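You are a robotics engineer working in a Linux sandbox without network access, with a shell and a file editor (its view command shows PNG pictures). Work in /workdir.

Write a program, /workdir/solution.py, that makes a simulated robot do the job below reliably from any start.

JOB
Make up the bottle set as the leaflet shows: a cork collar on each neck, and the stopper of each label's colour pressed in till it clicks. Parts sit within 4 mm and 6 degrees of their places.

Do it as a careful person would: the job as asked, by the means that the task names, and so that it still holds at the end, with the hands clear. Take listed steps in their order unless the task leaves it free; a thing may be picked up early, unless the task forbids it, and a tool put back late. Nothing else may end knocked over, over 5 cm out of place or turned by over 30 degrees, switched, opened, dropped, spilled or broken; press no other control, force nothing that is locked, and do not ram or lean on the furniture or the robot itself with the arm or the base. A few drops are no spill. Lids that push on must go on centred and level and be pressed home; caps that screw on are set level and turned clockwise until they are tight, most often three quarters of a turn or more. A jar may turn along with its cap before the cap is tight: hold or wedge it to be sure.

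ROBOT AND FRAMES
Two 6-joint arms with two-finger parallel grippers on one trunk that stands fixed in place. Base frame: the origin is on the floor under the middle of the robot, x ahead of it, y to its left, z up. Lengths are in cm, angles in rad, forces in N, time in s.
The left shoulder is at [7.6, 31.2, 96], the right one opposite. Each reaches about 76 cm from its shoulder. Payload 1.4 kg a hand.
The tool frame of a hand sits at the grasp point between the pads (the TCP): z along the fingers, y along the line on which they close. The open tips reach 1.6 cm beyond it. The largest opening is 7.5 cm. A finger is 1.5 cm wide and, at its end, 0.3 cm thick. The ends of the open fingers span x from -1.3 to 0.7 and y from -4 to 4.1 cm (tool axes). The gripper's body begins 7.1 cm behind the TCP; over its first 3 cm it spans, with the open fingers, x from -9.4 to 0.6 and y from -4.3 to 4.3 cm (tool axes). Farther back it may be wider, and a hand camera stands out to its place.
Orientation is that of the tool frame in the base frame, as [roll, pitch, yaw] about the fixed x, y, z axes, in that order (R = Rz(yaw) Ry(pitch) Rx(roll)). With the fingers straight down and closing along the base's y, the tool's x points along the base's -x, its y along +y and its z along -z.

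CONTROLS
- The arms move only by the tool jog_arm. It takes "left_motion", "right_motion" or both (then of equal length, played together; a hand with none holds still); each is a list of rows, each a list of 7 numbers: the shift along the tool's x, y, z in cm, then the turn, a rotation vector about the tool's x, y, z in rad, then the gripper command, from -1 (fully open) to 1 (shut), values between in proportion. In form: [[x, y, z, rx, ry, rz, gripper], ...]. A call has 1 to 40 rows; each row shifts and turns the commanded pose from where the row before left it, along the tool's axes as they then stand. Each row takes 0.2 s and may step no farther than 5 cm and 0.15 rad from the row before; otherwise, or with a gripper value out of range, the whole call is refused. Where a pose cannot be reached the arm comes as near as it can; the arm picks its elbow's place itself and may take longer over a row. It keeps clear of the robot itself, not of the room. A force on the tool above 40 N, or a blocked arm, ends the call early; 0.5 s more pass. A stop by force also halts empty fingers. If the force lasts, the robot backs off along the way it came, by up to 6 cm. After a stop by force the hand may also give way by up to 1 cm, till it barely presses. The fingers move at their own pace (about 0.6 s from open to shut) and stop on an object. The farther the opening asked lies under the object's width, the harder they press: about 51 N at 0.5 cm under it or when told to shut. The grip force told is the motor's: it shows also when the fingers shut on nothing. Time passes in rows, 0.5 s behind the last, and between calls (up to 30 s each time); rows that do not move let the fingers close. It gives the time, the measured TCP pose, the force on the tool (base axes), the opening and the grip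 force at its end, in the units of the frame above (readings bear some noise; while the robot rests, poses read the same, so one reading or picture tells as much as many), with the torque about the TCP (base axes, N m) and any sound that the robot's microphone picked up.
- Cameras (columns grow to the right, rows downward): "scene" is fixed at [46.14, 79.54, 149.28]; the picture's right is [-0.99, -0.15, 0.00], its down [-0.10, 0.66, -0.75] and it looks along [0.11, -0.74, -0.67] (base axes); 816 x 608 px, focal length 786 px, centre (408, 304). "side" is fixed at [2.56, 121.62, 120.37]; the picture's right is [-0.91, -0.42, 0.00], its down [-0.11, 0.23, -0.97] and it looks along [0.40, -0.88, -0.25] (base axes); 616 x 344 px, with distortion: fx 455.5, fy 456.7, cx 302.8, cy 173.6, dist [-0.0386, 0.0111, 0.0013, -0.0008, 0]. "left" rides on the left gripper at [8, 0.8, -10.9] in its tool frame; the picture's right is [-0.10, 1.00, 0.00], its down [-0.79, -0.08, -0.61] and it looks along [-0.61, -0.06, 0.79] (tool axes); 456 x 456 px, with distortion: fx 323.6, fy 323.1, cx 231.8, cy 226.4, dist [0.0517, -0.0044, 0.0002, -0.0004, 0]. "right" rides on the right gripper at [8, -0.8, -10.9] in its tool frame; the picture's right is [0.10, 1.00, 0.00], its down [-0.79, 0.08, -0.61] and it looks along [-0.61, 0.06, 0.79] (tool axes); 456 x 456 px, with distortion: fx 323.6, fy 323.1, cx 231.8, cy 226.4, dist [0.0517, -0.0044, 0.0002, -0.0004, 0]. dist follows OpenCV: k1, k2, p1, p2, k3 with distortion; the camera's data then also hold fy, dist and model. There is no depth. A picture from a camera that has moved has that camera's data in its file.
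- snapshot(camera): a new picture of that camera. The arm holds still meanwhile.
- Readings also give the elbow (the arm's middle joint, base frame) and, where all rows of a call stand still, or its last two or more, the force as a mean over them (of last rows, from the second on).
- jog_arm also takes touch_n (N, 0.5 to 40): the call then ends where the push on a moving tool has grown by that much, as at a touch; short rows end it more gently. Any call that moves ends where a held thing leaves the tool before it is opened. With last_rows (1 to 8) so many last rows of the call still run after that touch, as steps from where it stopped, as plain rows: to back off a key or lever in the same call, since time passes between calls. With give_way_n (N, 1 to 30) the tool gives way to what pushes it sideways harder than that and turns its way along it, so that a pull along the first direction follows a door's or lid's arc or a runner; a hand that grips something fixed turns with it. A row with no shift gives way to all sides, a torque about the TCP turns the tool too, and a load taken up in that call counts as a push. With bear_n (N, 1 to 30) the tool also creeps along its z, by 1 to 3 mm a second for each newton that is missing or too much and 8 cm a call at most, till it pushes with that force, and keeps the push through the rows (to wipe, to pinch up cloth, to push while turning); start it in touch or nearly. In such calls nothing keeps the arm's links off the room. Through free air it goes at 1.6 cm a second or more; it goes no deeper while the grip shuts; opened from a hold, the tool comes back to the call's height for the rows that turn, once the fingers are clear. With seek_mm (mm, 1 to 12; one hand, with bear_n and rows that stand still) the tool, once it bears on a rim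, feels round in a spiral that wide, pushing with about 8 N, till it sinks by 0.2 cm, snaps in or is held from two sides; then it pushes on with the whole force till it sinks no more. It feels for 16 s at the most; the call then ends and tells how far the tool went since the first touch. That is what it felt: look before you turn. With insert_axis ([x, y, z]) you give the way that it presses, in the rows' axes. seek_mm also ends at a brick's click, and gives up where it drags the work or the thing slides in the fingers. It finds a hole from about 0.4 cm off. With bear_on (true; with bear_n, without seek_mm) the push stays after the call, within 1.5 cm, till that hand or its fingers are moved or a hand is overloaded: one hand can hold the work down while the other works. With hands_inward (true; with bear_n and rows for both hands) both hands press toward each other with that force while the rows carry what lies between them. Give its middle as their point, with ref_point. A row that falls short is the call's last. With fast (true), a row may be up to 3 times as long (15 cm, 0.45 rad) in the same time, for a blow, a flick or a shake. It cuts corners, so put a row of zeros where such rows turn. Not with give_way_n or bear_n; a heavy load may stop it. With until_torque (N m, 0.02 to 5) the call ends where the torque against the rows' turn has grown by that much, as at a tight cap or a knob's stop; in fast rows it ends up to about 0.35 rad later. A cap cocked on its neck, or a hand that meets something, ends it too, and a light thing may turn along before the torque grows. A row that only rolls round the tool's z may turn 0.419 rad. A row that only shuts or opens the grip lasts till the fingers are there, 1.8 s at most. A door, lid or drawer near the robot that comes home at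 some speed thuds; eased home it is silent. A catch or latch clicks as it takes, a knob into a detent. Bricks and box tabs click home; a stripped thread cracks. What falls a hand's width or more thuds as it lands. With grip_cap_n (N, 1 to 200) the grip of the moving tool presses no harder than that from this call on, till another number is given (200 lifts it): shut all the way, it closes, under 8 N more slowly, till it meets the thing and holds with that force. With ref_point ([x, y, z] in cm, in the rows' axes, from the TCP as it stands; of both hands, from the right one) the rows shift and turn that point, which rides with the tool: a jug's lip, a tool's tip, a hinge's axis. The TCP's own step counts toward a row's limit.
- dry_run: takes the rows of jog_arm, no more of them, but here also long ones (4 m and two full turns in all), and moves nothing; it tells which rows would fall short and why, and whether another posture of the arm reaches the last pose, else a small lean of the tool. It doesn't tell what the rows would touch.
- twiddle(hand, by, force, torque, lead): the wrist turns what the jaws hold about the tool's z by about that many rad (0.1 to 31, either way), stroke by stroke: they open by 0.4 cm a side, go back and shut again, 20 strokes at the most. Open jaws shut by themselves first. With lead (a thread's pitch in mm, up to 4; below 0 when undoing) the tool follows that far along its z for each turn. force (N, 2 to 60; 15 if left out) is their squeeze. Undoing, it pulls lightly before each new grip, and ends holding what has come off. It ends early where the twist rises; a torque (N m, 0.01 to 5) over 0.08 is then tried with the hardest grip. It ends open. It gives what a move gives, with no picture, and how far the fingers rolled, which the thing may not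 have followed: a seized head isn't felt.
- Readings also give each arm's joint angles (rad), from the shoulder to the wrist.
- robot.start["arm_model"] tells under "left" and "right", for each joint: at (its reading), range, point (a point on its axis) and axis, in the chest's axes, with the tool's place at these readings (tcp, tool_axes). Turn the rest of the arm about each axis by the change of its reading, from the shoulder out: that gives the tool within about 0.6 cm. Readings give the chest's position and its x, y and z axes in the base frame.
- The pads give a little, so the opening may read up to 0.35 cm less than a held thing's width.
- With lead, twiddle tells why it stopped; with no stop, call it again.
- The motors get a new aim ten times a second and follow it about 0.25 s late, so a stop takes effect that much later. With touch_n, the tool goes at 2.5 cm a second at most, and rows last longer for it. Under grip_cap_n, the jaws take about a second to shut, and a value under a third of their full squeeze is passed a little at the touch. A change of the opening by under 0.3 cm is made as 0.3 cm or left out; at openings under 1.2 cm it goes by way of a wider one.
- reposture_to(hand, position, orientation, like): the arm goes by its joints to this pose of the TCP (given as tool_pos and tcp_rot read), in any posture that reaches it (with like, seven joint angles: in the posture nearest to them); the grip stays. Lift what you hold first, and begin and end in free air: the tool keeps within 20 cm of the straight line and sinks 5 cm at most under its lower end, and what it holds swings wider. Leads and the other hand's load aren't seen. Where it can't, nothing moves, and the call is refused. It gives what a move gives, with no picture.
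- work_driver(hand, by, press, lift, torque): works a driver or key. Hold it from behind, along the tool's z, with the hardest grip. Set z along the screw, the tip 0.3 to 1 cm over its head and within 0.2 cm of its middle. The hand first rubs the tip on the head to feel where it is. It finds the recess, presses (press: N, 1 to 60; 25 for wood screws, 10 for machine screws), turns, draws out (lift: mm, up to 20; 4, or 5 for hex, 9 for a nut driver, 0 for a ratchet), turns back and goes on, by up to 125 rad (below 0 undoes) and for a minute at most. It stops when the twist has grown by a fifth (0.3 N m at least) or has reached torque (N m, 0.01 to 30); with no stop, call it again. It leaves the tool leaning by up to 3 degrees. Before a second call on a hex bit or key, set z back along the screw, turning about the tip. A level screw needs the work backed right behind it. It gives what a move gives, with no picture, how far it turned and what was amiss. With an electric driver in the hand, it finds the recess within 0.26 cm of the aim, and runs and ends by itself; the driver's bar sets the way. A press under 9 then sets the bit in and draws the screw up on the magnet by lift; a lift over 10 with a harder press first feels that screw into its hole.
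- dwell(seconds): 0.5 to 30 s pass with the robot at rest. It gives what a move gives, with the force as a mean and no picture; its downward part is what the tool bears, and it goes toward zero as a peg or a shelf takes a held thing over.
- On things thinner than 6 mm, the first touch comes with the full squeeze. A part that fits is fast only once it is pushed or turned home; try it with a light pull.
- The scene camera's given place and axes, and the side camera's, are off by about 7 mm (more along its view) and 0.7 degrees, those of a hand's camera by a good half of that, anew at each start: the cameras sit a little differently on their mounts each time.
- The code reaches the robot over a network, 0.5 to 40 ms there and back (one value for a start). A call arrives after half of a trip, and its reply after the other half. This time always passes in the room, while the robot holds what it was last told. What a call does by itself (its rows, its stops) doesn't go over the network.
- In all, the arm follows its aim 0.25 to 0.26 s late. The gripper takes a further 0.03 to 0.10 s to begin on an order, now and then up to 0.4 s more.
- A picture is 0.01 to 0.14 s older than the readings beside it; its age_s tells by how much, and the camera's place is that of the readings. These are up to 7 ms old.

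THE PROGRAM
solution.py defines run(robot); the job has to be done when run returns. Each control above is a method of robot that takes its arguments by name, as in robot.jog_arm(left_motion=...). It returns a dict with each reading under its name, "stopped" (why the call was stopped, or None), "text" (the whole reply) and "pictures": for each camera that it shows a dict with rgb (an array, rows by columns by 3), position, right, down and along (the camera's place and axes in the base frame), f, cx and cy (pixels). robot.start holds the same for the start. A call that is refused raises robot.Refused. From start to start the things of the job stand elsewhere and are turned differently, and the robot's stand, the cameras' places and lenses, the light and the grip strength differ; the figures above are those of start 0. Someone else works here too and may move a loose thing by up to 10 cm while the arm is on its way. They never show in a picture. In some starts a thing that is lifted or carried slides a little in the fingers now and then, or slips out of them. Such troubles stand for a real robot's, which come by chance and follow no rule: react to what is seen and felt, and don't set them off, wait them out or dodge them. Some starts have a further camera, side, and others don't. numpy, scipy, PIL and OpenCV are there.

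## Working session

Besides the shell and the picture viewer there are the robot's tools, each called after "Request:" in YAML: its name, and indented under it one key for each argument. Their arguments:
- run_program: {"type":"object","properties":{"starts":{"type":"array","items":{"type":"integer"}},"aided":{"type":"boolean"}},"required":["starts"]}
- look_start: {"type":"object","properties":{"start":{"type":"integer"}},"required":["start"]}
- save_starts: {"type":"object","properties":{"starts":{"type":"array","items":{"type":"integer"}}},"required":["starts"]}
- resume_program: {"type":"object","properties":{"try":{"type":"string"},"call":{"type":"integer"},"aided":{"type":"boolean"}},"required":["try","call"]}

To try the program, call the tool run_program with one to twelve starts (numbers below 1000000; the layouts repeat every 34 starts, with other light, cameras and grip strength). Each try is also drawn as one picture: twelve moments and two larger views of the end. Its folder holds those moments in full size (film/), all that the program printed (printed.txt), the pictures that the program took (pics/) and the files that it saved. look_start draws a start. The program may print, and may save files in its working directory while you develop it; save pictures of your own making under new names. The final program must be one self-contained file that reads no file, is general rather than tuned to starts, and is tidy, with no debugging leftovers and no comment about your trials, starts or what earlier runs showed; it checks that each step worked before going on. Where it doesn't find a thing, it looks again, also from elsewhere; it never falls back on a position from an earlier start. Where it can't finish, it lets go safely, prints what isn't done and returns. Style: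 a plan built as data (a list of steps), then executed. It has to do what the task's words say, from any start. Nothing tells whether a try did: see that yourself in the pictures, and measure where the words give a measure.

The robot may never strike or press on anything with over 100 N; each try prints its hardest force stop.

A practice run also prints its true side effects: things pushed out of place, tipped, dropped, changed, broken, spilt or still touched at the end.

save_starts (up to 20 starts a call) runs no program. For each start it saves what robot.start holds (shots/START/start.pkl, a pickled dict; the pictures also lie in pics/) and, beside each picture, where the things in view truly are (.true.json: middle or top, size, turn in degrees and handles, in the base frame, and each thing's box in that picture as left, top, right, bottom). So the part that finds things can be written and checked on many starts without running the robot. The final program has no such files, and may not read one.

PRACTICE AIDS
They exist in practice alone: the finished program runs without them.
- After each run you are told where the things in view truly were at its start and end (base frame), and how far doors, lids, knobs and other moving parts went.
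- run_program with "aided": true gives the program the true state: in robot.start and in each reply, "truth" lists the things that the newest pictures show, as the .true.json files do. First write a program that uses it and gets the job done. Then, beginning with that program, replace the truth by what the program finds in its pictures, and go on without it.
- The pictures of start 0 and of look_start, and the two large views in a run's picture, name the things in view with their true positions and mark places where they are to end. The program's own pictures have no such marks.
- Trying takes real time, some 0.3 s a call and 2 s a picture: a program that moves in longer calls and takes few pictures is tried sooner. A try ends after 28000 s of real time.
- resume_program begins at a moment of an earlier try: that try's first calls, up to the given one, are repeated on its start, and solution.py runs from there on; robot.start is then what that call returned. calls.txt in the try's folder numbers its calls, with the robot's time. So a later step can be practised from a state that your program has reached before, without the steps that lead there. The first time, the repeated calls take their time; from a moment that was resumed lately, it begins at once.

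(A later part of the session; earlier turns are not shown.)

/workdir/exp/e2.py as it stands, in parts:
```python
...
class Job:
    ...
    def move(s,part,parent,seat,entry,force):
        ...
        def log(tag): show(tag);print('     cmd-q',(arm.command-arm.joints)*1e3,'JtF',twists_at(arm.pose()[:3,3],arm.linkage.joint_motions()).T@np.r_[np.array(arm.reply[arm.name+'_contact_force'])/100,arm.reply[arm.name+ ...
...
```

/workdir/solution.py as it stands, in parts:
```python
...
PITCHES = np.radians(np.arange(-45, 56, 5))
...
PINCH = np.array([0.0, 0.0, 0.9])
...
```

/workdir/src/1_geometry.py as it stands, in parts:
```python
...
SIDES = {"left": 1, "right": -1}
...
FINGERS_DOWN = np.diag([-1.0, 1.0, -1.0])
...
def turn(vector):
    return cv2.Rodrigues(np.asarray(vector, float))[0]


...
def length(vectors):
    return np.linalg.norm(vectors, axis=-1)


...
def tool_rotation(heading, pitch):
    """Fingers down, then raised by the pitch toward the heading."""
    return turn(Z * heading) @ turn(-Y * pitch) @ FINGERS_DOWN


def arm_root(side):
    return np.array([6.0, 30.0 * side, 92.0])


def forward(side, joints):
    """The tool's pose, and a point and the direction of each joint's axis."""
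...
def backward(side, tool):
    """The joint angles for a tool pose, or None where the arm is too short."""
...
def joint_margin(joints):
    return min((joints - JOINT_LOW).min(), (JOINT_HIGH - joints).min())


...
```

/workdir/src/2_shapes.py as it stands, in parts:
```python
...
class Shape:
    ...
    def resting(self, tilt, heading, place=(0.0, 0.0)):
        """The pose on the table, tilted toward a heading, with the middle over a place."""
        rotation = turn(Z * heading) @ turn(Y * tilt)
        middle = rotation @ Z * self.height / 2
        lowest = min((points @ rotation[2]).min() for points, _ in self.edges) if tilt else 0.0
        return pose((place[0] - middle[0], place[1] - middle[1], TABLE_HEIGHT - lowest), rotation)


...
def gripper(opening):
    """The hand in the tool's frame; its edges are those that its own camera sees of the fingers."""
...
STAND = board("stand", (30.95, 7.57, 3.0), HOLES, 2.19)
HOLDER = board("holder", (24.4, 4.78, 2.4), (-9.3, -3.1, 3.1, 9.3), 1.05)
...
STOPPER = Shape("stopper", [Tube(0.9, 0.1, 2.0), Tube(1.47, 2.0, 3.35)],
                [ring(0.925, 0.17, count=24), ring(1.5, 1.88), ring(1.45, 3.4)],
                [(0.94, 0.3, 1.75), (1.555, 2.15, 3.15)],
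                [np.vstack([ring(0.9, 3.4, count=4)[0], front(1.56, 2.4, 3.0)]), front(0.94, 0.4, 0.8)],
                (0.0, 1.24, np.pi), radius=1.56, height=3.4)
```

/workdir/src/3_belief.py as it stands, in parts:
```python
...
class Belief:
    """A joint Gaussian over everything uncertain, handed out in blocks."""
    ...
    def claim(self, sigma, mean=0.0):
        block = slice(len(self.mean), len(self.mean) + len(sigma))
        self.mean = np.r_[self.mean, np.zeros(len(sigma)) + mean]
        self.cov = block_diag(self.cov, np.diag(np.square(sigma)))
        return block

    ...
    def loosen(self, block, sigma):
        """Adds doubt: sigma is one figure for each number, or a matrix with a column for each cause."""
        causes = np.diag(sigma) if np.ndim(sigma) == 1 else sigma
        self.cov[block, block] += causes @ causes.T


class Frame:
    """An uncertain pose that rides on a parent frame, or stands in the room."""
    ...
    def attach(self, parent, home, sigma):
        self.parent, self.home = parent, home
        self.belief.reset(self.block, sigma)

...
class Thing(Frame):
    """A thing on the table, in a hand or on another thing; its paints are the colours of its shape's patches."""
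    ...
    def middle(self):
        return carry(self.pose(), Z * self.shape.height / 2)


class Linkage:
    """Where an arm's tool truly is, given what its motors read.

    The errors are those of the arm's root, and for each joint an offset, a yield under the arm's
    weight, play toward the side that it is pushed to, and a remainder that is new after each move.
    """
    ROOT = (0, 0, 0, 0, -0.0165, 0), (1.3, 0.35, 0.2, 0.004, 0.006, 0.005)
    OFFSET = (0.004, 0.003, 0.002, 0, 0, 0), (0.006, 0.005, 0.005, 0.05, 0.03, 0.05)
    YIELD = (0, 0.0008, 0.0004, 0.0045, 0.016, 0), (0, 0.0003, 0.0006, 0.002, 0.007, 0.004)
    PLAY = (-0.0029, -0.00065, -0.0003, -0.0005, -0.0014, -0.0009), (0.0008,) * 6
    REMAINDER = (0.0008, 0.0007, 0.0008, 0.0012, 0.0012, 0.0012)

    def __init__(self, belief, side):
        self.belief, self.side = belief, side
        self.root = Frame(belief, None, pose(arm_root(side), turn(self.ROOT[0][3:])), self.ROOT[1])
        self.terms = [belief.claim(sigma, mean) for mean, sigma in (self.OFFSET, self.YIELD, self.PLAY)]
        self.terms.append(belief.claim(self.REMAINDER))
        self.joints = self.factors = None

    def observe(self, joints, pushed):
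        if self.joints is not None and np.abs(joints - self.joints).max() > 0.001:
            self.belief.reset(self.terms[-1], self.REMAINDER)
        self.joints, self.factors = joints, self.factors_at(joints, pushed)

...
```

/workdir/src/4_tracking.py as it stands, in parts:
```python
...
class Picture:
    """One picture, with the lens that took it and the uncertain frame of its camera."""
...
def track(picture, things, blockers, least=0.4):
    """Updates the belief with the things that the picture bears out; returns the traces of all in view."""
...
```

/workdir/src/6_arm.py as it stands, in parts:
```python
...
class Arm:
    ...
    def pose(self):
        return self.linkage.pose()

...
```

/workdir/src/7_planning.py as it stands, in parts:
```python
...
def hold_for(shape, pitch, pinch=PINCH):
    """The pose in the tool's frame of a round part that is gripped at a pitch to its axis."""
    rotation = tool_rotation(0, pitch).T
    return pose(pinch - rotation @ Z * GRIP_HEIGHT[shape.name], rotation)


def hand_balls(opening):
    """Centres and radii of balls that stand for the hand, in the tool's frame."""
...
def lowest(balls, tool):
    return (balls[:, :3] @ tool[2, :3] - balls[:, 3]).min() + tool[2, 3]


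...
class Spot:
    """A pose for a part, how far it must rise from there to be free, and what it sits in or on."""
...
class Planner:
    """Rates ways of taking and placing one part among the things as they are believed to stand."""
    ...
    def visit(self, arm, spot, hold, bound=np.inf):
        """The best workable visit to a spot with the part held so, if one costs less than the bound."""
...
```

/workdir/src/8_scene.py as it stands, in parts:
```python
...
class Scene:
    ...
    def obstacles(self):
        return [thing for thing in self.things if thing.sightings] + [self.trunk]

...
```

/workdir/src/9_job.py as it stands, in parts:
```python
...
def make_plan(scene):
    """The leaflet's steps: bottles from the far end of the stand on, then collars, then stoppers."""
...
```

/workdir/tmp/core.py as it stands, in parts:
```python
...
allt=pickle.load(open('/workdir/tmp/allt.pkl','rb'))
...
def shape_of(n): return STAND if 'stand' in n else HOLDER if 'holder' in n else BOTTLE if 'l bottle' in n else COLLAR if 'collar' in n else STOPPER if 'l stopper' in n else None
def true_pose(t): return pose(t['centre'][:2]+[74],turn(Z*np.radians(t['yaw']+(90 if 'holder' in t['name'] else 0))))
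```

```bash
cd /workdir/tmp; export OMP_NUM_THREADS=1 OPENBLAS_NUM_THREADS=1; cat p1.txt p2.txt | tail -n 8 | cut -c1-150; python3 - <<'E'
from core import *
for z in (74.95,76.8,86.9):
  for p in range(-45,70,5):
    o=[]
    for r in np.arange(5,80,.25):
        T=pose((6+r,30,z),tool_rotation(0,np.radians(p)))@pose(-PINCH)
        q=backward(1,T)
        if q is not None and joint_margin(q)>.06:o.append((r,q[2]))
    o=np.array(o)
    if len(o): print(z,p,o[0,0],[o[o[:,1]>e][-1,0] for e in (.9,.7,.5,.4,.3)], 'cam %.1f'%(lowest(hand_balls(6)[hand_balls(6)[:,2]<-3],T)-74),'tip %.2f'%(lowest(hand_balls(6),T)-74))
E
python3 - <<'E'
from core import *
# farthest things
for i in range(34):
    o=[]
    for t in allt[i]:
        sh=shape_of(t['name'])
        if sh and sh.walls:
            d=min(length(np.array(t['centre'][:2])-(6,y)) for y in (30,-30))
            if d>60:o.append('%s %.1f'%(sh.name,d))
    if o:print(i,o)
E
```

```text
0.4
 0 l+30 l+25 l+20 l+35 r+35 l+45 l+45 --- l+35 r+45 l+35(3) l+20 102s
22 0.0 r+80(2) q[0.8 1.6 0.3] q[0.7 1.7 1.4] >[ 0.7 -0.7  0.3 35.9 -3.9 74.8] r+40 q[1.  1.1 1.1] q[ 0.1  1.5 -0. ] 65s
22 45.0 r+80(2) q[ 0.8  1.5 -0.4] q[0.7 1.7 1.4] >[ 0.7 -0.7  0.3 35.9 -3.9 74.8] r+40 q[1.  1.1 1.1] q[ 0.1  1.5 -0. ] 67s
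22 90.0 --- 173s
22 135.0 --- 172s
22 180.0 r-30(5) q[-0.2  1.9  0.2] q[ 1.1  2.1 -1.5] 23s
22 225.0 r-45(4) q[ 0.2  1.3 -0.5] q[0.4 0.8 1.6] >[ 0.  0.  1. 37.  0. 74.] r+15 q[0.5 1.6 0.1] q[ 0.9  1.5 -0. ] 24s
74.95 -45 5.0 [np.float64(26.25), np.float64(26.25), np.float64(26.25), np.float64(26.25), np.float64(26.25)] cam 0.3 tip 0.12
74.95 -40 5.0 [np.float64(29.0), np.float64(29.0), np.float64(29.0), np.float64(29.0), np.float64(29.0)] cam 1.4 tip 0.13
74.95 -35 5.0 [np.float64(31.5), np.float64(31.5), np.float64(31.5), np.float64(31.5), np.float64(31.5)] cam 2.0 tip 0.15
74.95 -30 5.0 [np.float64(34.25), np.float64(34.25), np.float64(34.25), np.float64(34.25), np.float64(34.25)] cam 2.7 tip 0.18
74.95 -25 5.0 [np.float64(36.25), np.float64(37.0), np.float64(37.0), np.float64(37.0), np.float64(37.0)] cam 3.4 tip 0.21
74.95 -20 5.0 [np.float64(38.0), np.float64(39.5), np.float64(39.75), np.float64(39.75), np.float64(39.75)] cam 4.0 tip 0.25
74.95 -15 5.0 [np.float64(40.0), np.float64(41.5), np.float64(42.25), np.float64(42.25), np.float64(42.25)] cam 4.6 tip 0.29
74.95 -10 5.0 [np.float64(42.0), np.float64(43.5), np.float64(44.25), np.float64(44.5), np.float64(44.5)] cam 5.2 tip 0.34
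74.95 -5 5.0 [np.float64(44.0), np.float64(45.5), np.float64(46.5), np.float64(46.75), np.float64(46.75)] cam 5.7 tip 0.39
74.95 0 7.0 [np.float64(46.25), np.float64(47.5), np.float64(48.5), np.float64(48.75), np.float64(49.0)] cam 6.3 tip 0.45
74.95 5 9.0 [np.float64(48.25), np.float64(49.75), np.float64(50.75), np.float64(51.0), np.float64(51.0)] cam 6.2 tip 0.39
74.95 10 11.25 [np.float64(50.5), np.float64(52.0), np.float64(53.0), np.float64(53.25), np.float64(53.25)] cam 6.0 tip 0.34
74.95 15 13.5 [np.float64(52.75), np.float64(54.25), np.float64(55.0), np.float64(55.25), np.float64(55.5)] cam 5.9 tip 0.29
74.95 20 15.75 [np.float64(55.0), np.float64(56.5), np.float64(57.25), np.float64(57.5), np.float64(57.75)] cam 5.7 tip 0.24
74.95 25 18.0 [np.float64(57.25), np.float64(58.5), np.float64(59.5), np.float64(59.75), np.float64(60.0)] cam 5.5 tip 0.20
74.95 30 20.5 [np.float64(59.25), np.float64(60.75), np.float64(61.75), np.float64(62.0), np.float64(62.0)] cam 5.2 tip 0.17
74.95 35 22.75 [np.float64(61.25), np.float64(62.75), np.float64(63.75), np.float64(64.0), np.float64(64.25)] cam 4.7 tip 0.14
74.95 40 24.75 [np.float64(63.25), np.float64(64.75), np.float64(65.75), np.float64(66.0), np.float64(66.0)] cam 3.4 tip 0.12
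74.95 45 26.75 [np.float64(65.25), np.float64(66.75), np.float64(67.5), np.float64(67.75), np.float64(68.0)] cam 2.1 tip 0.10
74.95 50 28.25 [np.float64(67.0), np.float64(68.5), np.float64(69.25), np.float64(69.5), np.float64(69.75)] cam 0.8 tip 0.09
74.95 55 29.5 [np.float64(68.5), np.float64(70.0), np.float64(70.75), np.float64(71.25), np.float64(71.25)] cam -0.6 tip -0.60
74.95 60 34.0 [np.float64(69.75), np.float64(71.25), np.float64(72.25), np.float64(72.5), np.float64(72.75)] cam -2.0 tip -1.96
74.95 65 39.0 [np.float64(71.0), np.float64(72.5), np.float64(73.5), np.float64(73.75), np.float64(73.75)] cam -3.3 tip -3.32
76.8 -45 5.0 [np.float64(25.75), np.float64(25.75), np.float64(25.75), np.float64(25.75), np.float64(25.75)] cam 2.1 tip 1.97
76.8 -40 5.0 [np.float64(28.25), np.float64(28.25), np.float64(28.25), np.float64(28.25), np.float64(28.25)] cam 3.2 tip 1.98
76.8 -35 5.0 [np.float64(31.0), np.float64(31.0), np.float64(31.0), np.float64(31.0), np.float64(31.0)] cam 3.9 tip 2.00
76.8 -30 5.0 [np.float64(33.75), np.float64(33.75), np.float64(33.75), np.float64(33.75), np.float64(33.75)] cam 4.5 tip 2.03
76.8 -25 5.0 [np.float64(36.25), np.float64(36.5), np.float64(36.5), np.float64(36.5), np.float64(36.5)] cam 5.2 tip 2.06
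76.8 -20 5.0 [np.float64(38.0), np.float64(39.25), np.float64(39.25), np.float64(39.25), np.float64(39.25)] cam 5.8 tip 2.10
76.8 -15 5.0 [np.float64(39.75), np.float64(41.25), np.float64(41.75), np.float64(41.75), np.float64(41.75)] cam 6.4 tip 2.14
76.8 -10 5.0 [np.float64(41.75), np.float64(43.25), np.float64(44.25), np.float64(44.25), np.float64(44.25)] cam 7.0 tip 2.19
76.8 -5 5.0 [np.float64(44.0), np.float64(45.25), np.float64(46.25), np.float64(46.5), np.float64(46.75)] cam 7.6 tip 2.24
76.8 0 6.0 [np.float64(46.0), np.float64(47.5), np.float64(48.25), np.float64(48.5), np.float64(48.75)] cam 8.1 tip 2.30
76.8 5 8.0 [np.float64(48.25), np.float64(49.5), np.float64(50.5), np.float64(50.75), np.float64(51.0)] cam 8.0 tip 2.24
76.8 10 10.0 [np.float64(50.25), np.float64(51.75), np.float64(52.75), np.float64(53.0), np.float64(53.0)] cam 7.9 tip 2.19
76.8 15 12.25 [np.float64(52.5), np.float64(54.0), np.float64(55.0), np.float64(55.25), np.float64(55.25)] cam 7.7 tip 2.14
76.8 20 14.75 [np.float64(54.75), np.float64(56.25), np.float64(57.25), np.float64(57.5), np.float64(57.5)] cam 7.5 tip 2.09
76.8 25 17.25 [np.float64(57.0), np.float64(58.5), np.float64(59.25), np.float64(59.5), np.float64(59.75)] cam 7.3 tip 2.05
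76.8 30 19.75 [np.float64(59.25), np.float64(60.5), np.float64(61.5), np.float64(61.75), np.float64(62.0)] cam 7.0 tip 2.02
76.8 35 22.0 [np.float64(61.25), np.float64(62.75), np.float64(63.5), np.float64(64.0), np.float64(64.0)] cam 6.6 tip 1.99
76.8 40 24.5 [np.float64(63.25), np.float64(64.75), np.float64(65.75), np.float64(66.0), np.float64(66.0)] cam 5.3 tip 1.97
76.8 45 26.5 [np.float64(65.25), np.float64(66.75), np.float64(67.5), np.float64(67.75), np.float64(68.0)] cam 4.0 tip 1.95
76.8 50 28.5 [np.float64(67.0), np.float64(68.5), np.float64(69.25), np.float64(69.5), np.float64(69.75)] cam 2.6 tip 1.94
76.8 55 30.0 [np.float64(68.5), np.float64(70.0), np.float64(71.0), np.float64(71.25), np.float64(71.25)] cam 1.2 tip 1.25
76.8 60 31.5 [np.float64(70.0), np.float64(71.5), np.float64(72.25), np.float64(72.75), np.float64(72.75)] cam -0.1 tip -0.11
76.8 65 37.0 [np.float64(71.25), np.float64(72.75), np.float64(73.5), np.float64(73.75), np.float64(74.0)] cam -1.5 tip -1.47
86.9 -45 5.0 [np.float64(18.0), np.float64(18.0), np.float64(18.0), np.float64(18.0), np.float64(18.0)] cam 12.2 tip 12.07
86.9 -40 5.0 [np.float64(20.75), np.float64(20.75), np.float64(20.75), np.float64(20.75), np.float64(20.75)] cam 13.3 tip 12.08
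86.9 -35 5.0 [np.float64(23.5), np.float64(23.5), np.float64(23.5), np.float64(23.5), np.float64(23.5)] cam 14.0 tip 12.10
86.9 -30 5.0 [np.float64(26.75), np.float64(26.75), np.float64(26.75), np.float64(26.75), np.float64(26.75)] cam 14.6 tip 12.13
86.9 -25 5.0 [np.float64(30.0), np.float64(30.0), np.float64(30.0), np.float64(30.0), np.float64(30.0)] cam 15.3 tip 12.16
86.9 -20 5.0 [np.float64(33.25), np.float64(33.25), np.float64(33.25), np.float64(33.25), np.float64(33.25)] cam 15.9 tip 12.20
86.9 -15 5.0 [np.float64(36.5), np.float64(36.5), np.float64(36.5), np.float64(36.5), np.float64(36.5)] cam 16.5 tip 12.24
86.9 -10 5.0 [np.float64(39.75), np.float64(39.75), np.float64(39.75), np.float64(39.75), np.float64(39.75)] cam 17.1 tip 12.29
86.9 -5 5.0 [np.float64(41.75), np.float64(43.0), np.float64(43.0), np.float64(43.0), np.float64(43.0)] cam 17.7 tip 12.34
86.9 0 5.0 [np.float64(43.75), np.float64(45.25), np.float64(45.75), np.float64(45.75), np.float64(45.75)] cam 18.2 tip 12.40
86.9 5 5.0 [np.float64(45.75), np.float64(47.25), np.float64(48.25), np.float64(48.5), np.float64(48.5)] cam 18.1 tip 12.34
86.9 10 5.0 [np.float64(48.0), np.float64(49.5), np.float64(50.5), np.float64(50.75), np.float64(50.75)] cam 18.0 tip 12.29
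86.9 15 5.0 [np.float64(50.25), np.float64(51.75), np.float64(52.75), np.float64(53.0), np.float64(53.0)] cam 17.8 tip 12.24
86.9 20 5.0 [np.float64(52.5), np.float64(54.0), np.float64(55.0), np.float64(55.25), np.float64(55.5)] cam 17.6 tip 12.19
86.9 25 5.0 [np.float64(54.75), np.float64(56.25), np.float64(57.25), np.float64(57.5), np.float64(57.75)] cam 17.4 tip 12.15
86.9 30 6.5 [np.float64(57.0), np.float64(58.5), np.float64(59.5), np.float64(59.75), np.float64(60.0)] cam 17.1 tip 12.12
86.9 35 9.0 [np.float64(59.5), np.float64(61.0), np.float64(61.75), np.float64(62.25), np.float64(62.25)] cam 16.7 tip 12.09
86.9 40 11.5 [np.float64(61.75), np.float64(63.25), np.float64(64.0), np.float64(64.25), np.float64(64.5)] cam 15.4 tip 12.07
86.9 45 13.75 [np.float64(63.75), np.float64(65.25), np.float64(66.25), np.float64(66.5), np.float64(66.75)] cam 14.1 tip 12.05
86.9 50 16.0 [np.float64(66.0), np.float64(67.25), np.float64(68.25), np.float64(68.5), np.float64(68.75)] cam 12.7 tip 12.04
86.9 55 24.75 [np.float64(67.75), np.float64(69.25), np.float64(70.25), np.float64(70.5), np.float64(70.5)] cam 11.3 tip 11.35
86.9 60 28.5 [np.float64(69.5), np.float64(71.0), np.float64(72.0), np.float64(72.25), np.float64(72.25)] cam 10.0 tip 9.99
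86.9 65 31.25 [np.float64(71.25), np.float64(72.5), np.float64(73.5), np.float64(73.75), np.float64(74.0)] cam 8.6 tip 8.63
0 ['bottle 61.2', 'collar 69.8', 'stopper 62.0', 'stopper 61.4']
3 ['collar 62.2', 'collar 66.6', 'collar 65.0', 'stopper 66.3']
5 ['collar 60.4']
9 ['bottle 64.0', 'stopper 67.1']
10 ['stopper 62.6']
14 ['collar 64.9']
17 ['stopper 68.6']
19 ['bottle 60.8', 'collar 61.8']
21 ['collar 63.6']
25 ['stopper 61.1']
27 ['bottle 63.1', 'collar 67.5', 'stopper 71.4']
32 ['stopper 61.4']
```

```bash
cd /workdir/tmp; export OMP_NUM_THREADS=1 OPENBLAS_NUM_THREADS=1; python3 - <<'E'
from core import *
for i in range(6):
    print(i,[np.round(np.array(a['centre'])-b['centre'],1)[:2] for a,b in zip(allt[i],allt[i+34]) if a['name']==b['name']][:5])
for i in range(0,40,3):
    s=pickle.load(open(f'/workdir/shots/{i}/start.pkl','rb'));print(i,s['chest position'],[t['centre'][:2] for t in allt[i] if 'holder' in t['name']])
E
ls; head -50 mkset.py
```

```text
0 [array([0., 0.]), array([0., 0.]), array([0., 0.]), array([0., 0.]), array([0., 0.])]
1 [array([0., 0.]), array([0., 0.]), array([0., 0.]), array([0., 0.]), array([0., 0.])]
2 [array([0., 0.]), array([0., 0.]), array([0., 0.]), array([0., 0.]), array([0., 0.])]
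3 [array([0., 0.]), array([0., 0.]), array([0., 0.]), array([0., 0.]), array([0., 0.])]
4 [array([0., 0.]), array([0., 0.]), array([0., 0.]), array([0., 0.]), array([0., 0.])]
5 [array([0., 0.]), array([0., 0.]), array([0., 0.]), array([0., 0.]), array([0., 0.])]
0 [-0.01, 0.0, 96.01] []
3 [-0.02, -0.0, 96.0] [[50.0, -3.5]]
6 [-0.0, -0.0, 96.0] [[40.0, -3.5]]
9 [-0.0, -0.0, 96.01] [[50.0, -13.5]]
12 [0.01, 0.0, 95.99] [[35.2, -19.3]]
15 [-0.01, -0.02, 96.01] [[40.0, -13.5]]
18 [-0.01, -0.02, 96.0] [[30.0, -13.5]]
21 [-0.01, -0.01, 96.01] [[50.0, -28.5]]
24 [0.02, 0.0, 95.99] [[40.0, -3.5]]
27 [-0.02, 0.01, 95.98] [[55.0, -28.5]]
30 [-0.01, -0.01, 96.01] [[35.0, -38.5]]
33 [0.01, 0.01, 96.0] [[45.0, -8.5]]
36 [-0.0, -0.01, 96.02] [[40.0, -13.5]]
39 [-0.01, -0.01, 96.0] [[45.0, -8.5]]
a.png
allt.pkl
b.png
ba.py
c1.py
cal1.pkl
cal1.py
cal1b.py
cal2.py
cal3.py
cal4.py
cal5.py
col.py
core.py
f1.py
f2.py
f3.py
f_hand0.pkl
f_scene0.pkl
fp_hand.png
fp_scene.png
handview.py
kin.py
kin0.py
l.png
lay.png
lay.py
lf.py
m0.png
m1.png
m2.png
mkset.py
mont.py
o0.txt
o1.txt
o2.txt
p1.txt
p2.txt
set.pkl
st.py
t1.py
t2.py
t3.py
t4.py
t5.py
t6.py
t7.py
tile.py
vis0.py
# dataset of pictures with calibrated camera pose and truth: list of dict(start,cam,pic,pose,hand=(pose,width)|None,truth)
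from core import *
from t3 import scenepic
out=[]
def world(b,st,sig=.03):
    T=[]
    for t in allt[st]:
        if shape_of(t['name']) and not t['tilt']: th=Thing(b,shape_of(t['name']));th.attach(None,true_pose(t),[sig,sig,0,0,0,.005*(th.shape in(STAND,HOLDER))]);T.append(th)
    return T
def fixed(st,d,name,tag):
    b=Belief();u,_,v=np.linalg.svd(np.c_[d['right'],d['down'],d['along']]);c=Frame(b,None,pose(d['position'],u@v),[.7]*3+[.01]*3);p=Picture(d,c);T=world(b,st);track(p,T,T)
    out.append(dict(start=st,cam=name,tag=tag,pic=d,pose=c.pose(),given=c.home,hand=None))
for st in range(40):
    s=pickle.load(open(f'../shots/{st}/start.pkl','rb'))
    for n in('scene','side'):
        if n in s['pictures']: fixed(st,s['pictures'][n],n,'start')
for st in(0,1,3,4,6,12,22):
    L=pickle.load(open(f'../runs/006_start{st}/log.pkl','rb'));b=Belief();A={h:Linkage(b,s) for h,s in SIDES.items()};C={};G={};T=world(b,st)
    for h,s in SIDES.items():
        u,_,v=np.linalg.svd(np.array([[-.0975*s,-.787,-.609],[.995,-.077*s,-.060*s],[0,-.612,.791]]))
        C[h]=Frame(b,A[h],pose((8,.78*s,-10.9),u@v),[.27,.25,.36,.005,.005,.005]);G[h]=Thing(b,gripper(7.5));G[h].attach(A[h],np.eye(4),np.zeros(6))
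    seen=set()
    for e in L:
        if e['kind']!='pic': continue
        if e['cam'] not in SIDES: fixed(st,e['pic'],e['cam'],'parked');continue
        h=e['h'];A[h].observe(e['qm'],np.tanh((e['qc']-e['qm'])/.004));p=Picture(e['pic'],C[h])
        if h not in seen: track(p,[G[h]],[]);seen.add(h)
        tr=track(p,T,T+[G[h]])
        if sum(t.support>.5 for t in tr.values())>=2: out.append(dict(start=st,cam=h,tag='hand',pic=e['pic'],pose=C[h].pose(),hand=(A[h].pose(),7.5)))
for run,st in(('009_start11',11),('011_start11',11),('011_start4',4)):
    for e in pickle.load(open(f'../runs/{run}/log.pkl','rb'))[:6]: out.append(dict(start=st,cam='left',tag='hand',pic=e['pic'],pose=e['cam'],hand=(e['tool'],e['width'])))
pickle.dump(out,open('set.pkl','wb'));print(len(out),{k:sum(e['cam']==k for e in out) for k in('scene','side','left','right')})
```

```bash
cd /workdir/tmp; export OMP_NUM_THREADS=1 OPENBLAS_NUM_THREADS=1; cat > t8.py <<'E'
from core import *
def world(b,st,sig=.03):
    T=[]
    for t in allt[st]:
        if shape_of(t['name']) and not t['tilt']: th=Thing(b,shape_of(t['name']));th.attach(None,true_pose(t),[sig,sig,0,0,0,.005*(th.shape in(STAND,HOLDER))]);T.append(th)
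    return T
for st in(0,1,3,4,6,12,22):
    L=pickle.load(open(f'../runs/006_start{st}/log.pkl','rb'));b=Belief();A={h:Linkage(b,s) for h,s in SIDES.items()};C={};G={};T=world(b,st)
    for h,s in SIDES.items():
        u,_,v=np.linalg.svd(np.array([[-.0975*s,-.787,-.609],[.995,-.077*s,-.060*s],[0,-.612,.791]]))
        C[h]=Frame(b,A[h],pose((8,.78*s,-10.9),u@v),[.27,.25,.36,.005,.005,.005]);G[h]=Thing(b,gripper(7.5));G[h].attach(A[h],np.eye(4),np.zeros(6))
    seen=set()
    for e in L:
        if e['kind']!='pic' or e['cam'] not in SIDES: continue
        h=e['h'];A[h].observe(e['qm'],np.tanh((e['qc']-e['qm'])/.004));p=Picture(e['pic'],C[h])
        if h not in seen: track(p,[G[h]],[]);seen.add(h)
        tr=track(p,T,T+[G[h]])
    print(st,[(b.mean[A[h].root.block][:3],b.mean[A[h].terms[0]][3:]) for h in SIDES])
E
python3 t8.py
```

```text
0 [(array([-0.345, -0.162, -0.237]), array([-0.017,  0.004, -0.045])), (array([-1.369,  0.143, -0.057]), array([-0.056, -0.003, -0.044]))]
1 [(array([-2.284,  0.215,  0.044]), array([-0.091, -0.033, -0.009])), (array([ 1.062,  0.061, -0.463]), array([0.043, 0.039, 0.073]))]
3 [(array([ 1.865, -0.177, -0.505]), array([ 0.087,  0.026, -0.05 ])), (array([-0.233,  0.065, -0.156]), array([-0.012,  0.008,  0.001]))]
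4 [(array([-0.442, -0.457, -0.141]), array([-0.021,  0.024, -0.096])), (array([-0.745,  0.332, -0.079]), array([-0.03 ,  0.057,  0.004]))]
6 [(array([-0.27 , -0.101, -0.103]), array([-0.018, -0.   , -0.027])), (array([ 0.207,  0.049, -0.081]), array([0.003, 0.021, 0.046]))]
12 [(array([-0.208, -0.441, -0.04 ]), array([-0.013,  0.04 , -0.044])), (array([-0.703,  0.135, -0.075]), array([-0.036,  0.004, -0.009]))]
22 [(array([ 1.211, -0.142, -0.357]), array([ 0.043, -0.002, -0.035])), (array([ 1.688, -0.36 , -0.329]), array([0.074, 0.008, 0.072]))]
```

```bash
cd /workdir/tmp; export OMP_NUM_THREADS=1 OPENBLAS_NUM_THREADS=1; sed -i '$d' t8.py; cat >> t8.py <<'E'
    for h,s in SIDES.items():
        q=backward(s,pose((40,30*s,90),FINGERS_DOWN));T_,p_,d_=forward(s,q);D=np.cross(d_,T_[:3,3]-p_).T
        off=b.mean[A[h].terms[0]];r=b.mean[A[h].root.block]
        print(st,h,r[:3],r[:3]+D[:,3:]@off[3:],r[3:],off,b.mean[A[h].terms[1]]*1e3)
print(D)
E
python3 t8.py
```

```text
0 left [-0.345 -0.162 -0.237] [ 0.057  0.109 -0.311] [-0.002  0.002  0.001] [ 0.002  0.002 -0.    -0.017  0.004 -0.045] [ 0.     0.642  0.188  4.61  20.344  0.007]
0 right [-1.369  0.143 -0.057] [-0.028  0.002 -0.302] [-0.001 -0.003 -0.002] [ 0.001  0.005 -0.001 -0.056 -0.003 -0.044] [ 0.     0.862  0.166  3.475 14.287 -0.004]
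1 left [-2.284  0.215  0.044] [-0.095 -0.289 -0.357] [0.003 0.005 0.005] [-0.003  0.002 -0.001 -0.091 -0.033 -0.009] [ 0.     0.686 -0.099  3.321  8.643 -0.019]
1 right [ 1.062  0.061 -0.463] [ 0.023 -0.269 -0.273] [ 0.002 -0.002  0.001] [0.006 0.004 0.001 0.043 0.039 0.073] [ 0.     0.559  0.294  4.837 16.264  0.135]
3 left [ 1.865 -0.177 -0.505] [-0.214  0.477 -0.125] [ 0.004 -0.003 -0.003] [ 0.008  0.012 -0.002  0.087  0.026 -0.05 ] [ 0.     0.36   0.014  2.502 25.42  -0.006]
3 right [-0.233  0.065 -0.156] [ 0.065 -0.072 -0.21 ] [ 0.002  0.002 -0.001] [ 0.003  0.002  0.001 -0.012  0.008  0.001] [ 0.     0.688  0.221  4.428 12.721 -0.023]
4 left [-0.442 -0.457 -0.141] [ 0.054  0.371 -0.232] [-0.004  0.007 -0.002] [ 0.006 -0.004  0.001 -0.021  0.024 -0.096] [ 0.     0.805  0.334  4.629 19.475  0.005]
4 right [-0.745  0.332 -0.079] [-0.022 -0.594 -0.212] [-0.001  0.003  0.005] [ 0.011  0.002 -0.001 -0.03   0.057  0.004] [ 0.     0.627  0.393  3.389 15.737 -0.007]
6 left [-0.27  -0.101 -0.103] [ 0.174  0.014 -0.185] [-0.002 -0.004  0.002] [ 0.001  0.005  0.004 -0.018 -0.    -0.027] [ 0.     0.742  0.566  3.376 15.842  0.005]
6 right [ 0.207  0.049 -0.081] [ 0.131 -0.09  -0.067] [ 0.    -0.004  0.   ] [0.005 0.006 0.005 0.003 0.021 0.046] [ 0.     0.852  0.326  3.999 15.825 -0.003]
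12 left [-0.208 -0.441 -0.04 ] [ 0.112  0.422 -0.098] [-0.002  0.006 -0.003] [ 0.008  0.002 -0.    -0.013  0.04  -0.044] [ 0.     0.77   0.14   4.95  20.049  0.003]
12 right [-0.703  0.135 -0.075] [ 0.172  0.026 -0.235] [ 0.    -0.008 -0.002] [ 0.002  0.008  0.004 -0.036  0.004 -0.009] [ 0.     0.8    0.371  5.433 16.446  0.001]
22 left [ 1.211 -0.142 -0.357] [ 0.179 -0.022 -0.167] [ 0.001 -0.008  0.002] [ 0.001  0.009  0.004  0.043 -0.002 -0.035] [ 0.     0.701  0.736  6.155 19.917  0.005]
22 right [ 1.688 -0.36  -0.329] [-0.083 -0.176 -0.004] [0.002 0.003 0.   ] [0.004 0.004 0.002 0.074 0.008 0.072] [ 0.     0.935  0.127  5.603 20.214  0.046]
[[ -0.     -6.    -29.615 -24.03   -0.      0.   ]
 [ 34.      0.      0.      0.    -16.63    4.4  ]
 [  0.    -32.    -20.198   4.4     0.      0.   ]]
```

```bash
cd /workdir; export OMP_NUM_THREADS=1 OPENBLAS_NUM_THREADS=1; python3 - <<'E'
import re
p='src/3_belief.py';s=open(p).read()
s=s.replace('''    ROOT = (0, 0, 0, 0, -0.0165, 0), (1.3, 0.35, 0.2, 0.004, 0.006, 0.005)
    OFFSET = (0.004, 0.003, 0.002, 0, 0, 0), (0.006, 0.005, 0.005, 0.05, 0.03, 0.05)
''','''    ROOT = (0, 0, -0.2, 0, -0.0165, 0), (0.25, 0.35, 0.15, 0.004, 0.006, 0.005)
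    OFFSET = (0.004, 0.003, 0.002, 0, 0, 0), (0.006, 0.005, 0.005, 0.005, 0.03, 0.05)
    BENT_WRIST = (1.3, 0, -0.24, 0, 0, 0, 0, 0, 0, 0.054, 0, 0)
''')
s=s.replace('''pose(arm_root(side), turn(self.ROOT[0][3:])), self.ROOT[1])''','''pose(arm_root(side) + self.ROOT[0][:3], turn(self.ROOT[0][3:])), self.ROOT[1])''')
s=s.replace('''        self.terms.append(belief.claim(self.REMAINDER))
''','''        self.terms.append(belief.claim(self.REMAINDER))
        belief.loosen(slice(self.root.block.start, self.terms[0].stop), np.c_[list(self.BENT_WRIST)])
''')
s=s.replace('''    weight, play toward the side that it is pushed to, and a remainder that is new after each move.
''','''    weight, play toward the side that it is pushed to, and a remainder that is new after each move.
    An offset that bends the wrist goes with a shift of the root, which leaves the fingertips in place.
''')
open(p,'w').write(s)
E
cd tmp; python3 t8.py | cut -c1-110 | head -14
cat > t9.py <<'E'
from t4 import *
for i in (12,22):
  print([ (t['name'],t['centre']) for t in allt[i] if 'stopper' in t['name']])
  for head in np.radians(np.arange(0,360,45)):
    J=world(i);S=J.scene;t0=time.time();plan=make_plan(S)
    for st in plan:
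        if abs(st.part.pose()[2,2])>.9: st.part.attach(st.base,pose(st.seat),np.zeros(6));continue
        st.part.attach(None,st.part.shape.resting(1.24,head,st.part.middle()[:2]),np.zeros(6));o=''
        P=Planner(J.arms,S.obstacles(),st.part,1.2)
        for arm in J.arms:
            o+=' '+arm.name+str([int(round(np.degrees(p))) for p in PITCHES if P.visit(arm,Spot(st.part.pose()),hold_for(STOPPER,p))])
        print(i,np.degrees(head),o,'%.0fs'%(time.time()-t0),flush=True);break
E
python3 t9.py
```

```text
0 left [-0.346 -0.163 -0.044] [ 0.048  0.109 -0.117] [-0.002  0.002  0.001] [ 0.002  0.002 -0.    -0.016  0.00
0 right [-1.371  0.141  0.155] [-0.023 -0.    -0.091] [-0.    -0.003 -0.002] [ 0.001  0.005 -0.001 -0.056 -0.0
1 left [-2.288  0.215  0.27 ] [-0.086 -0.288 -0.133] [0.003 0.005 0.005] [-0.003  0.003 -0.    -0.092 -0.033 -
1 right [ 1.063  0.065 -0.289] [ 0.005 -0.268 -0.095] [ 0.001 -0.002  0.001] [0.006 0.004 0.001 0.044 0.039 0.
3 left [ 1.871 -0.176 -0.346] [-0.228  0.477  0.038] [ 0.004 -0.003 -0.003] [ 0.008  0.011 -0.003  0.087  0.02
3 right [-0.234  0.068  0.036] [ 0.058 -0.069 -0.018] [ 0.002  0.002 -0.001] [ 0.003  0.002  0.001 -0.012  0.0
4 left [-0.442 -0.457  0.049] [ 0.045  0.371 -0.041] [-0.004  0.007 -0.002] [ 0.006 -0.004  0.    -0.02   0.02
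4 right [-0.744  0.331  0.116] [-0.023 -0.595 -0.016] [-0.001  0.003  0.005] [ 0.011  0.002 -0.001 -0.03   0.0
6 left [-0.273 -0.1    0.086] [0.163 0.015 0.007] [-0.002 -0.004  0.002] [ 0.001  0.005  0.003 -0.018 -0.    -
6 right [0.204 0.054 0.098] [ 0.117 -0.086  0.114] [ 0.    -0.004  0.   ] [0.005 0.006 0.004 0.004 0.021 0.046
12 left [-0.208 -0.439  0.142] [0.099 0.424 0.086] [-0.002  0.006 -0.003] [ 0.008  0.002 -0.    -0.013  0.04  
12 right [-0.706  0.136  0.121] [ 0.165  0.026 -0.038] [ 0.    -0.008 -0.002] [ 0.002  0.008  0.004 -0.036  0.
22 left [ 1.211 -0.143 -0.189] [ 0.153 -0.023  0.004] [ 0.001 -0.008  0.002] [ 0.001  0.009  0.003  0.044 -0.0
22 right [ 1.708 -0.362 -0.192] [-0.095 -0.177  0.138] [0.002 0.003 0.   ] [0.005 0.003 0.001 0.075 0.008 0.07
[('red trial stopper', [33.9, -34.1, 75.7]), ('black trial stopper', [47.1, -1.1, 75.7]), ('white trial stopper', [54.2, -21.6, 75.7]), ('yellow trial stopper', [42.7, -13.7, 75.4]), ('stopper holder', [35.2, -19.3, 75.2])]
12 0.0  left[] right[] 0s
12 45.0  left[] right[70, 80, 90, 100, 110] 0s
12 90.0  left[-55, -50, -45, -40, -35, -30, -25, -20] right[-60, 50, 55, 60, 70, 80, 90, 100, 110, 120, -90, -80, -70] 1s
12 135.0  left[-50, -45, -40, -35, -30, -25, -20] right[-60, -55, -50, -45, -40, -35, -30, -25, -20, 25, 30, 35, 40, 45, 50, 55, 60, 70, 80, 90, -80, -70] 1s
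12 180.0  left[] right[] 0s
12 225.0  left[] right[] 0s
12 270.0  left[100, 110, 120] right[-60, -55, -50, -45, -100, -90, -80, -70] 0s
12 315.0  left[] right[] 0s
[('red trial stopper', [35.1, -37.8, 75.7]), ('black trial stopper', [49.3, -16.3, 75.4]), ('white trial stopper', [28.7, -10.5, 75.7]), ('yellow trial stopper', [47.7, -35.4, 75.7]), ('stopper holder', [35.0, -18.5, 75.2])]
22 0.0  left[110] right[80, 90, 100, 110] 0s
22 45.0  left[] right[80, 90, 100, 110, 120] 0s
22 90.0  left[] right[] 0s
22 135.0  left[] right[] 0s
22 180.0  left[-35, -30] right[-60, -55, -50, -45, -40, -35, -30] 0s
22 225.0  left[] right[] 0s
22 270.0  left[] right[] 0s
22 315.0  left[110] right[70, 80, 90, 100, 110] 0s
```

```bash
cd /workdir; export OMP_NUM_THREADS=1 OPENBLAS_NUM_THREADS=1; cd tmp; python3 - <<'E'
from t4 import *
for t in allt[12]:print(t['name'],t['centre'],t['yaw'],t['size'])
E
ls ../runs/006_start12 ../runs/006_start12/pics | head -30; ls ../shots/12/pics
```

```text
bottle stand [42.2, 12.0, 75.5] -11.0 [31.0, 7.6, 3.0]
green trial bottle [52.9, 28.1, 79.6] 78.0 [4.2, 4.2, 11.2]
cork neck collar [54.0, -29.1, 74.6] 11.0 [4.1, 4.1, 1.3]
brown trial bottle [29.2, 30.8, 79.6] 27.0 [4.2, 4.2, 11.2]
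cork neck collar [30.1, -7.9, 74.6] 128.0 [4.1, 4.1, 1.3]
blue trial bottle [40.0, 50.6, 79.6] -120.0 [4.2, 4.2, 11.2]
cork neck collar [38.6, -41.4, 74.6] -124.0 [4.1, 4.1, 1.3]
clear trial bottle [59.4, 36.8, 79.6] 46.0 [4.2, 4.2, 11.2]
cork neck collar [44.9, -8.1, 74.6] -78.0 [4.1, 4.1, 1.3]
red trial stopper [33.9, -34.1, 75.7] 38.0 [3.2, 3.2, 3.4]
black trial stopper [47.1, -1.1, 75.7] 110.0 [3.2, 3.2, 3.4]
white trial stopper [54.2, -21.6, 75.7] 117.0 [3.2, 3.2, 3.4]
yellow trial stopper [42.7, -13.7, 75.4] 175.0 [3.2, 3.2, 3.4]
stopper holder [35.2, -19.3, 75.2] -85.0 [4.8, 24.4, 2.4]
leaflet [72.7, -6.0, 87.3] -92.0 [42.0, 19.3, 26.5]
../runs/006_start12:
calls.txt
film
film.png
log.pkl
pics
printed.txt
solution.py

../runs/006_start12/pics:
000_left.json
000_left.png
000_right.json
000_right.png
000_scene.json
000_scene.png
000_side.json
000_side.png
004_scene.json
004_scene.png
006_left.json
006_left.png
009_left.json
009_left.png
010_left.json
010_left.png
011_left.json
011_left.png
015_left.json
015_left.png
000_left.json
000_left.png
000_left.true.json
000_right.json
000_right.png
000_right.true.json
000_scene.json
000_scene.png
000_scene.true.json
000_side.json
000_side.png
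000_side.true.json
```

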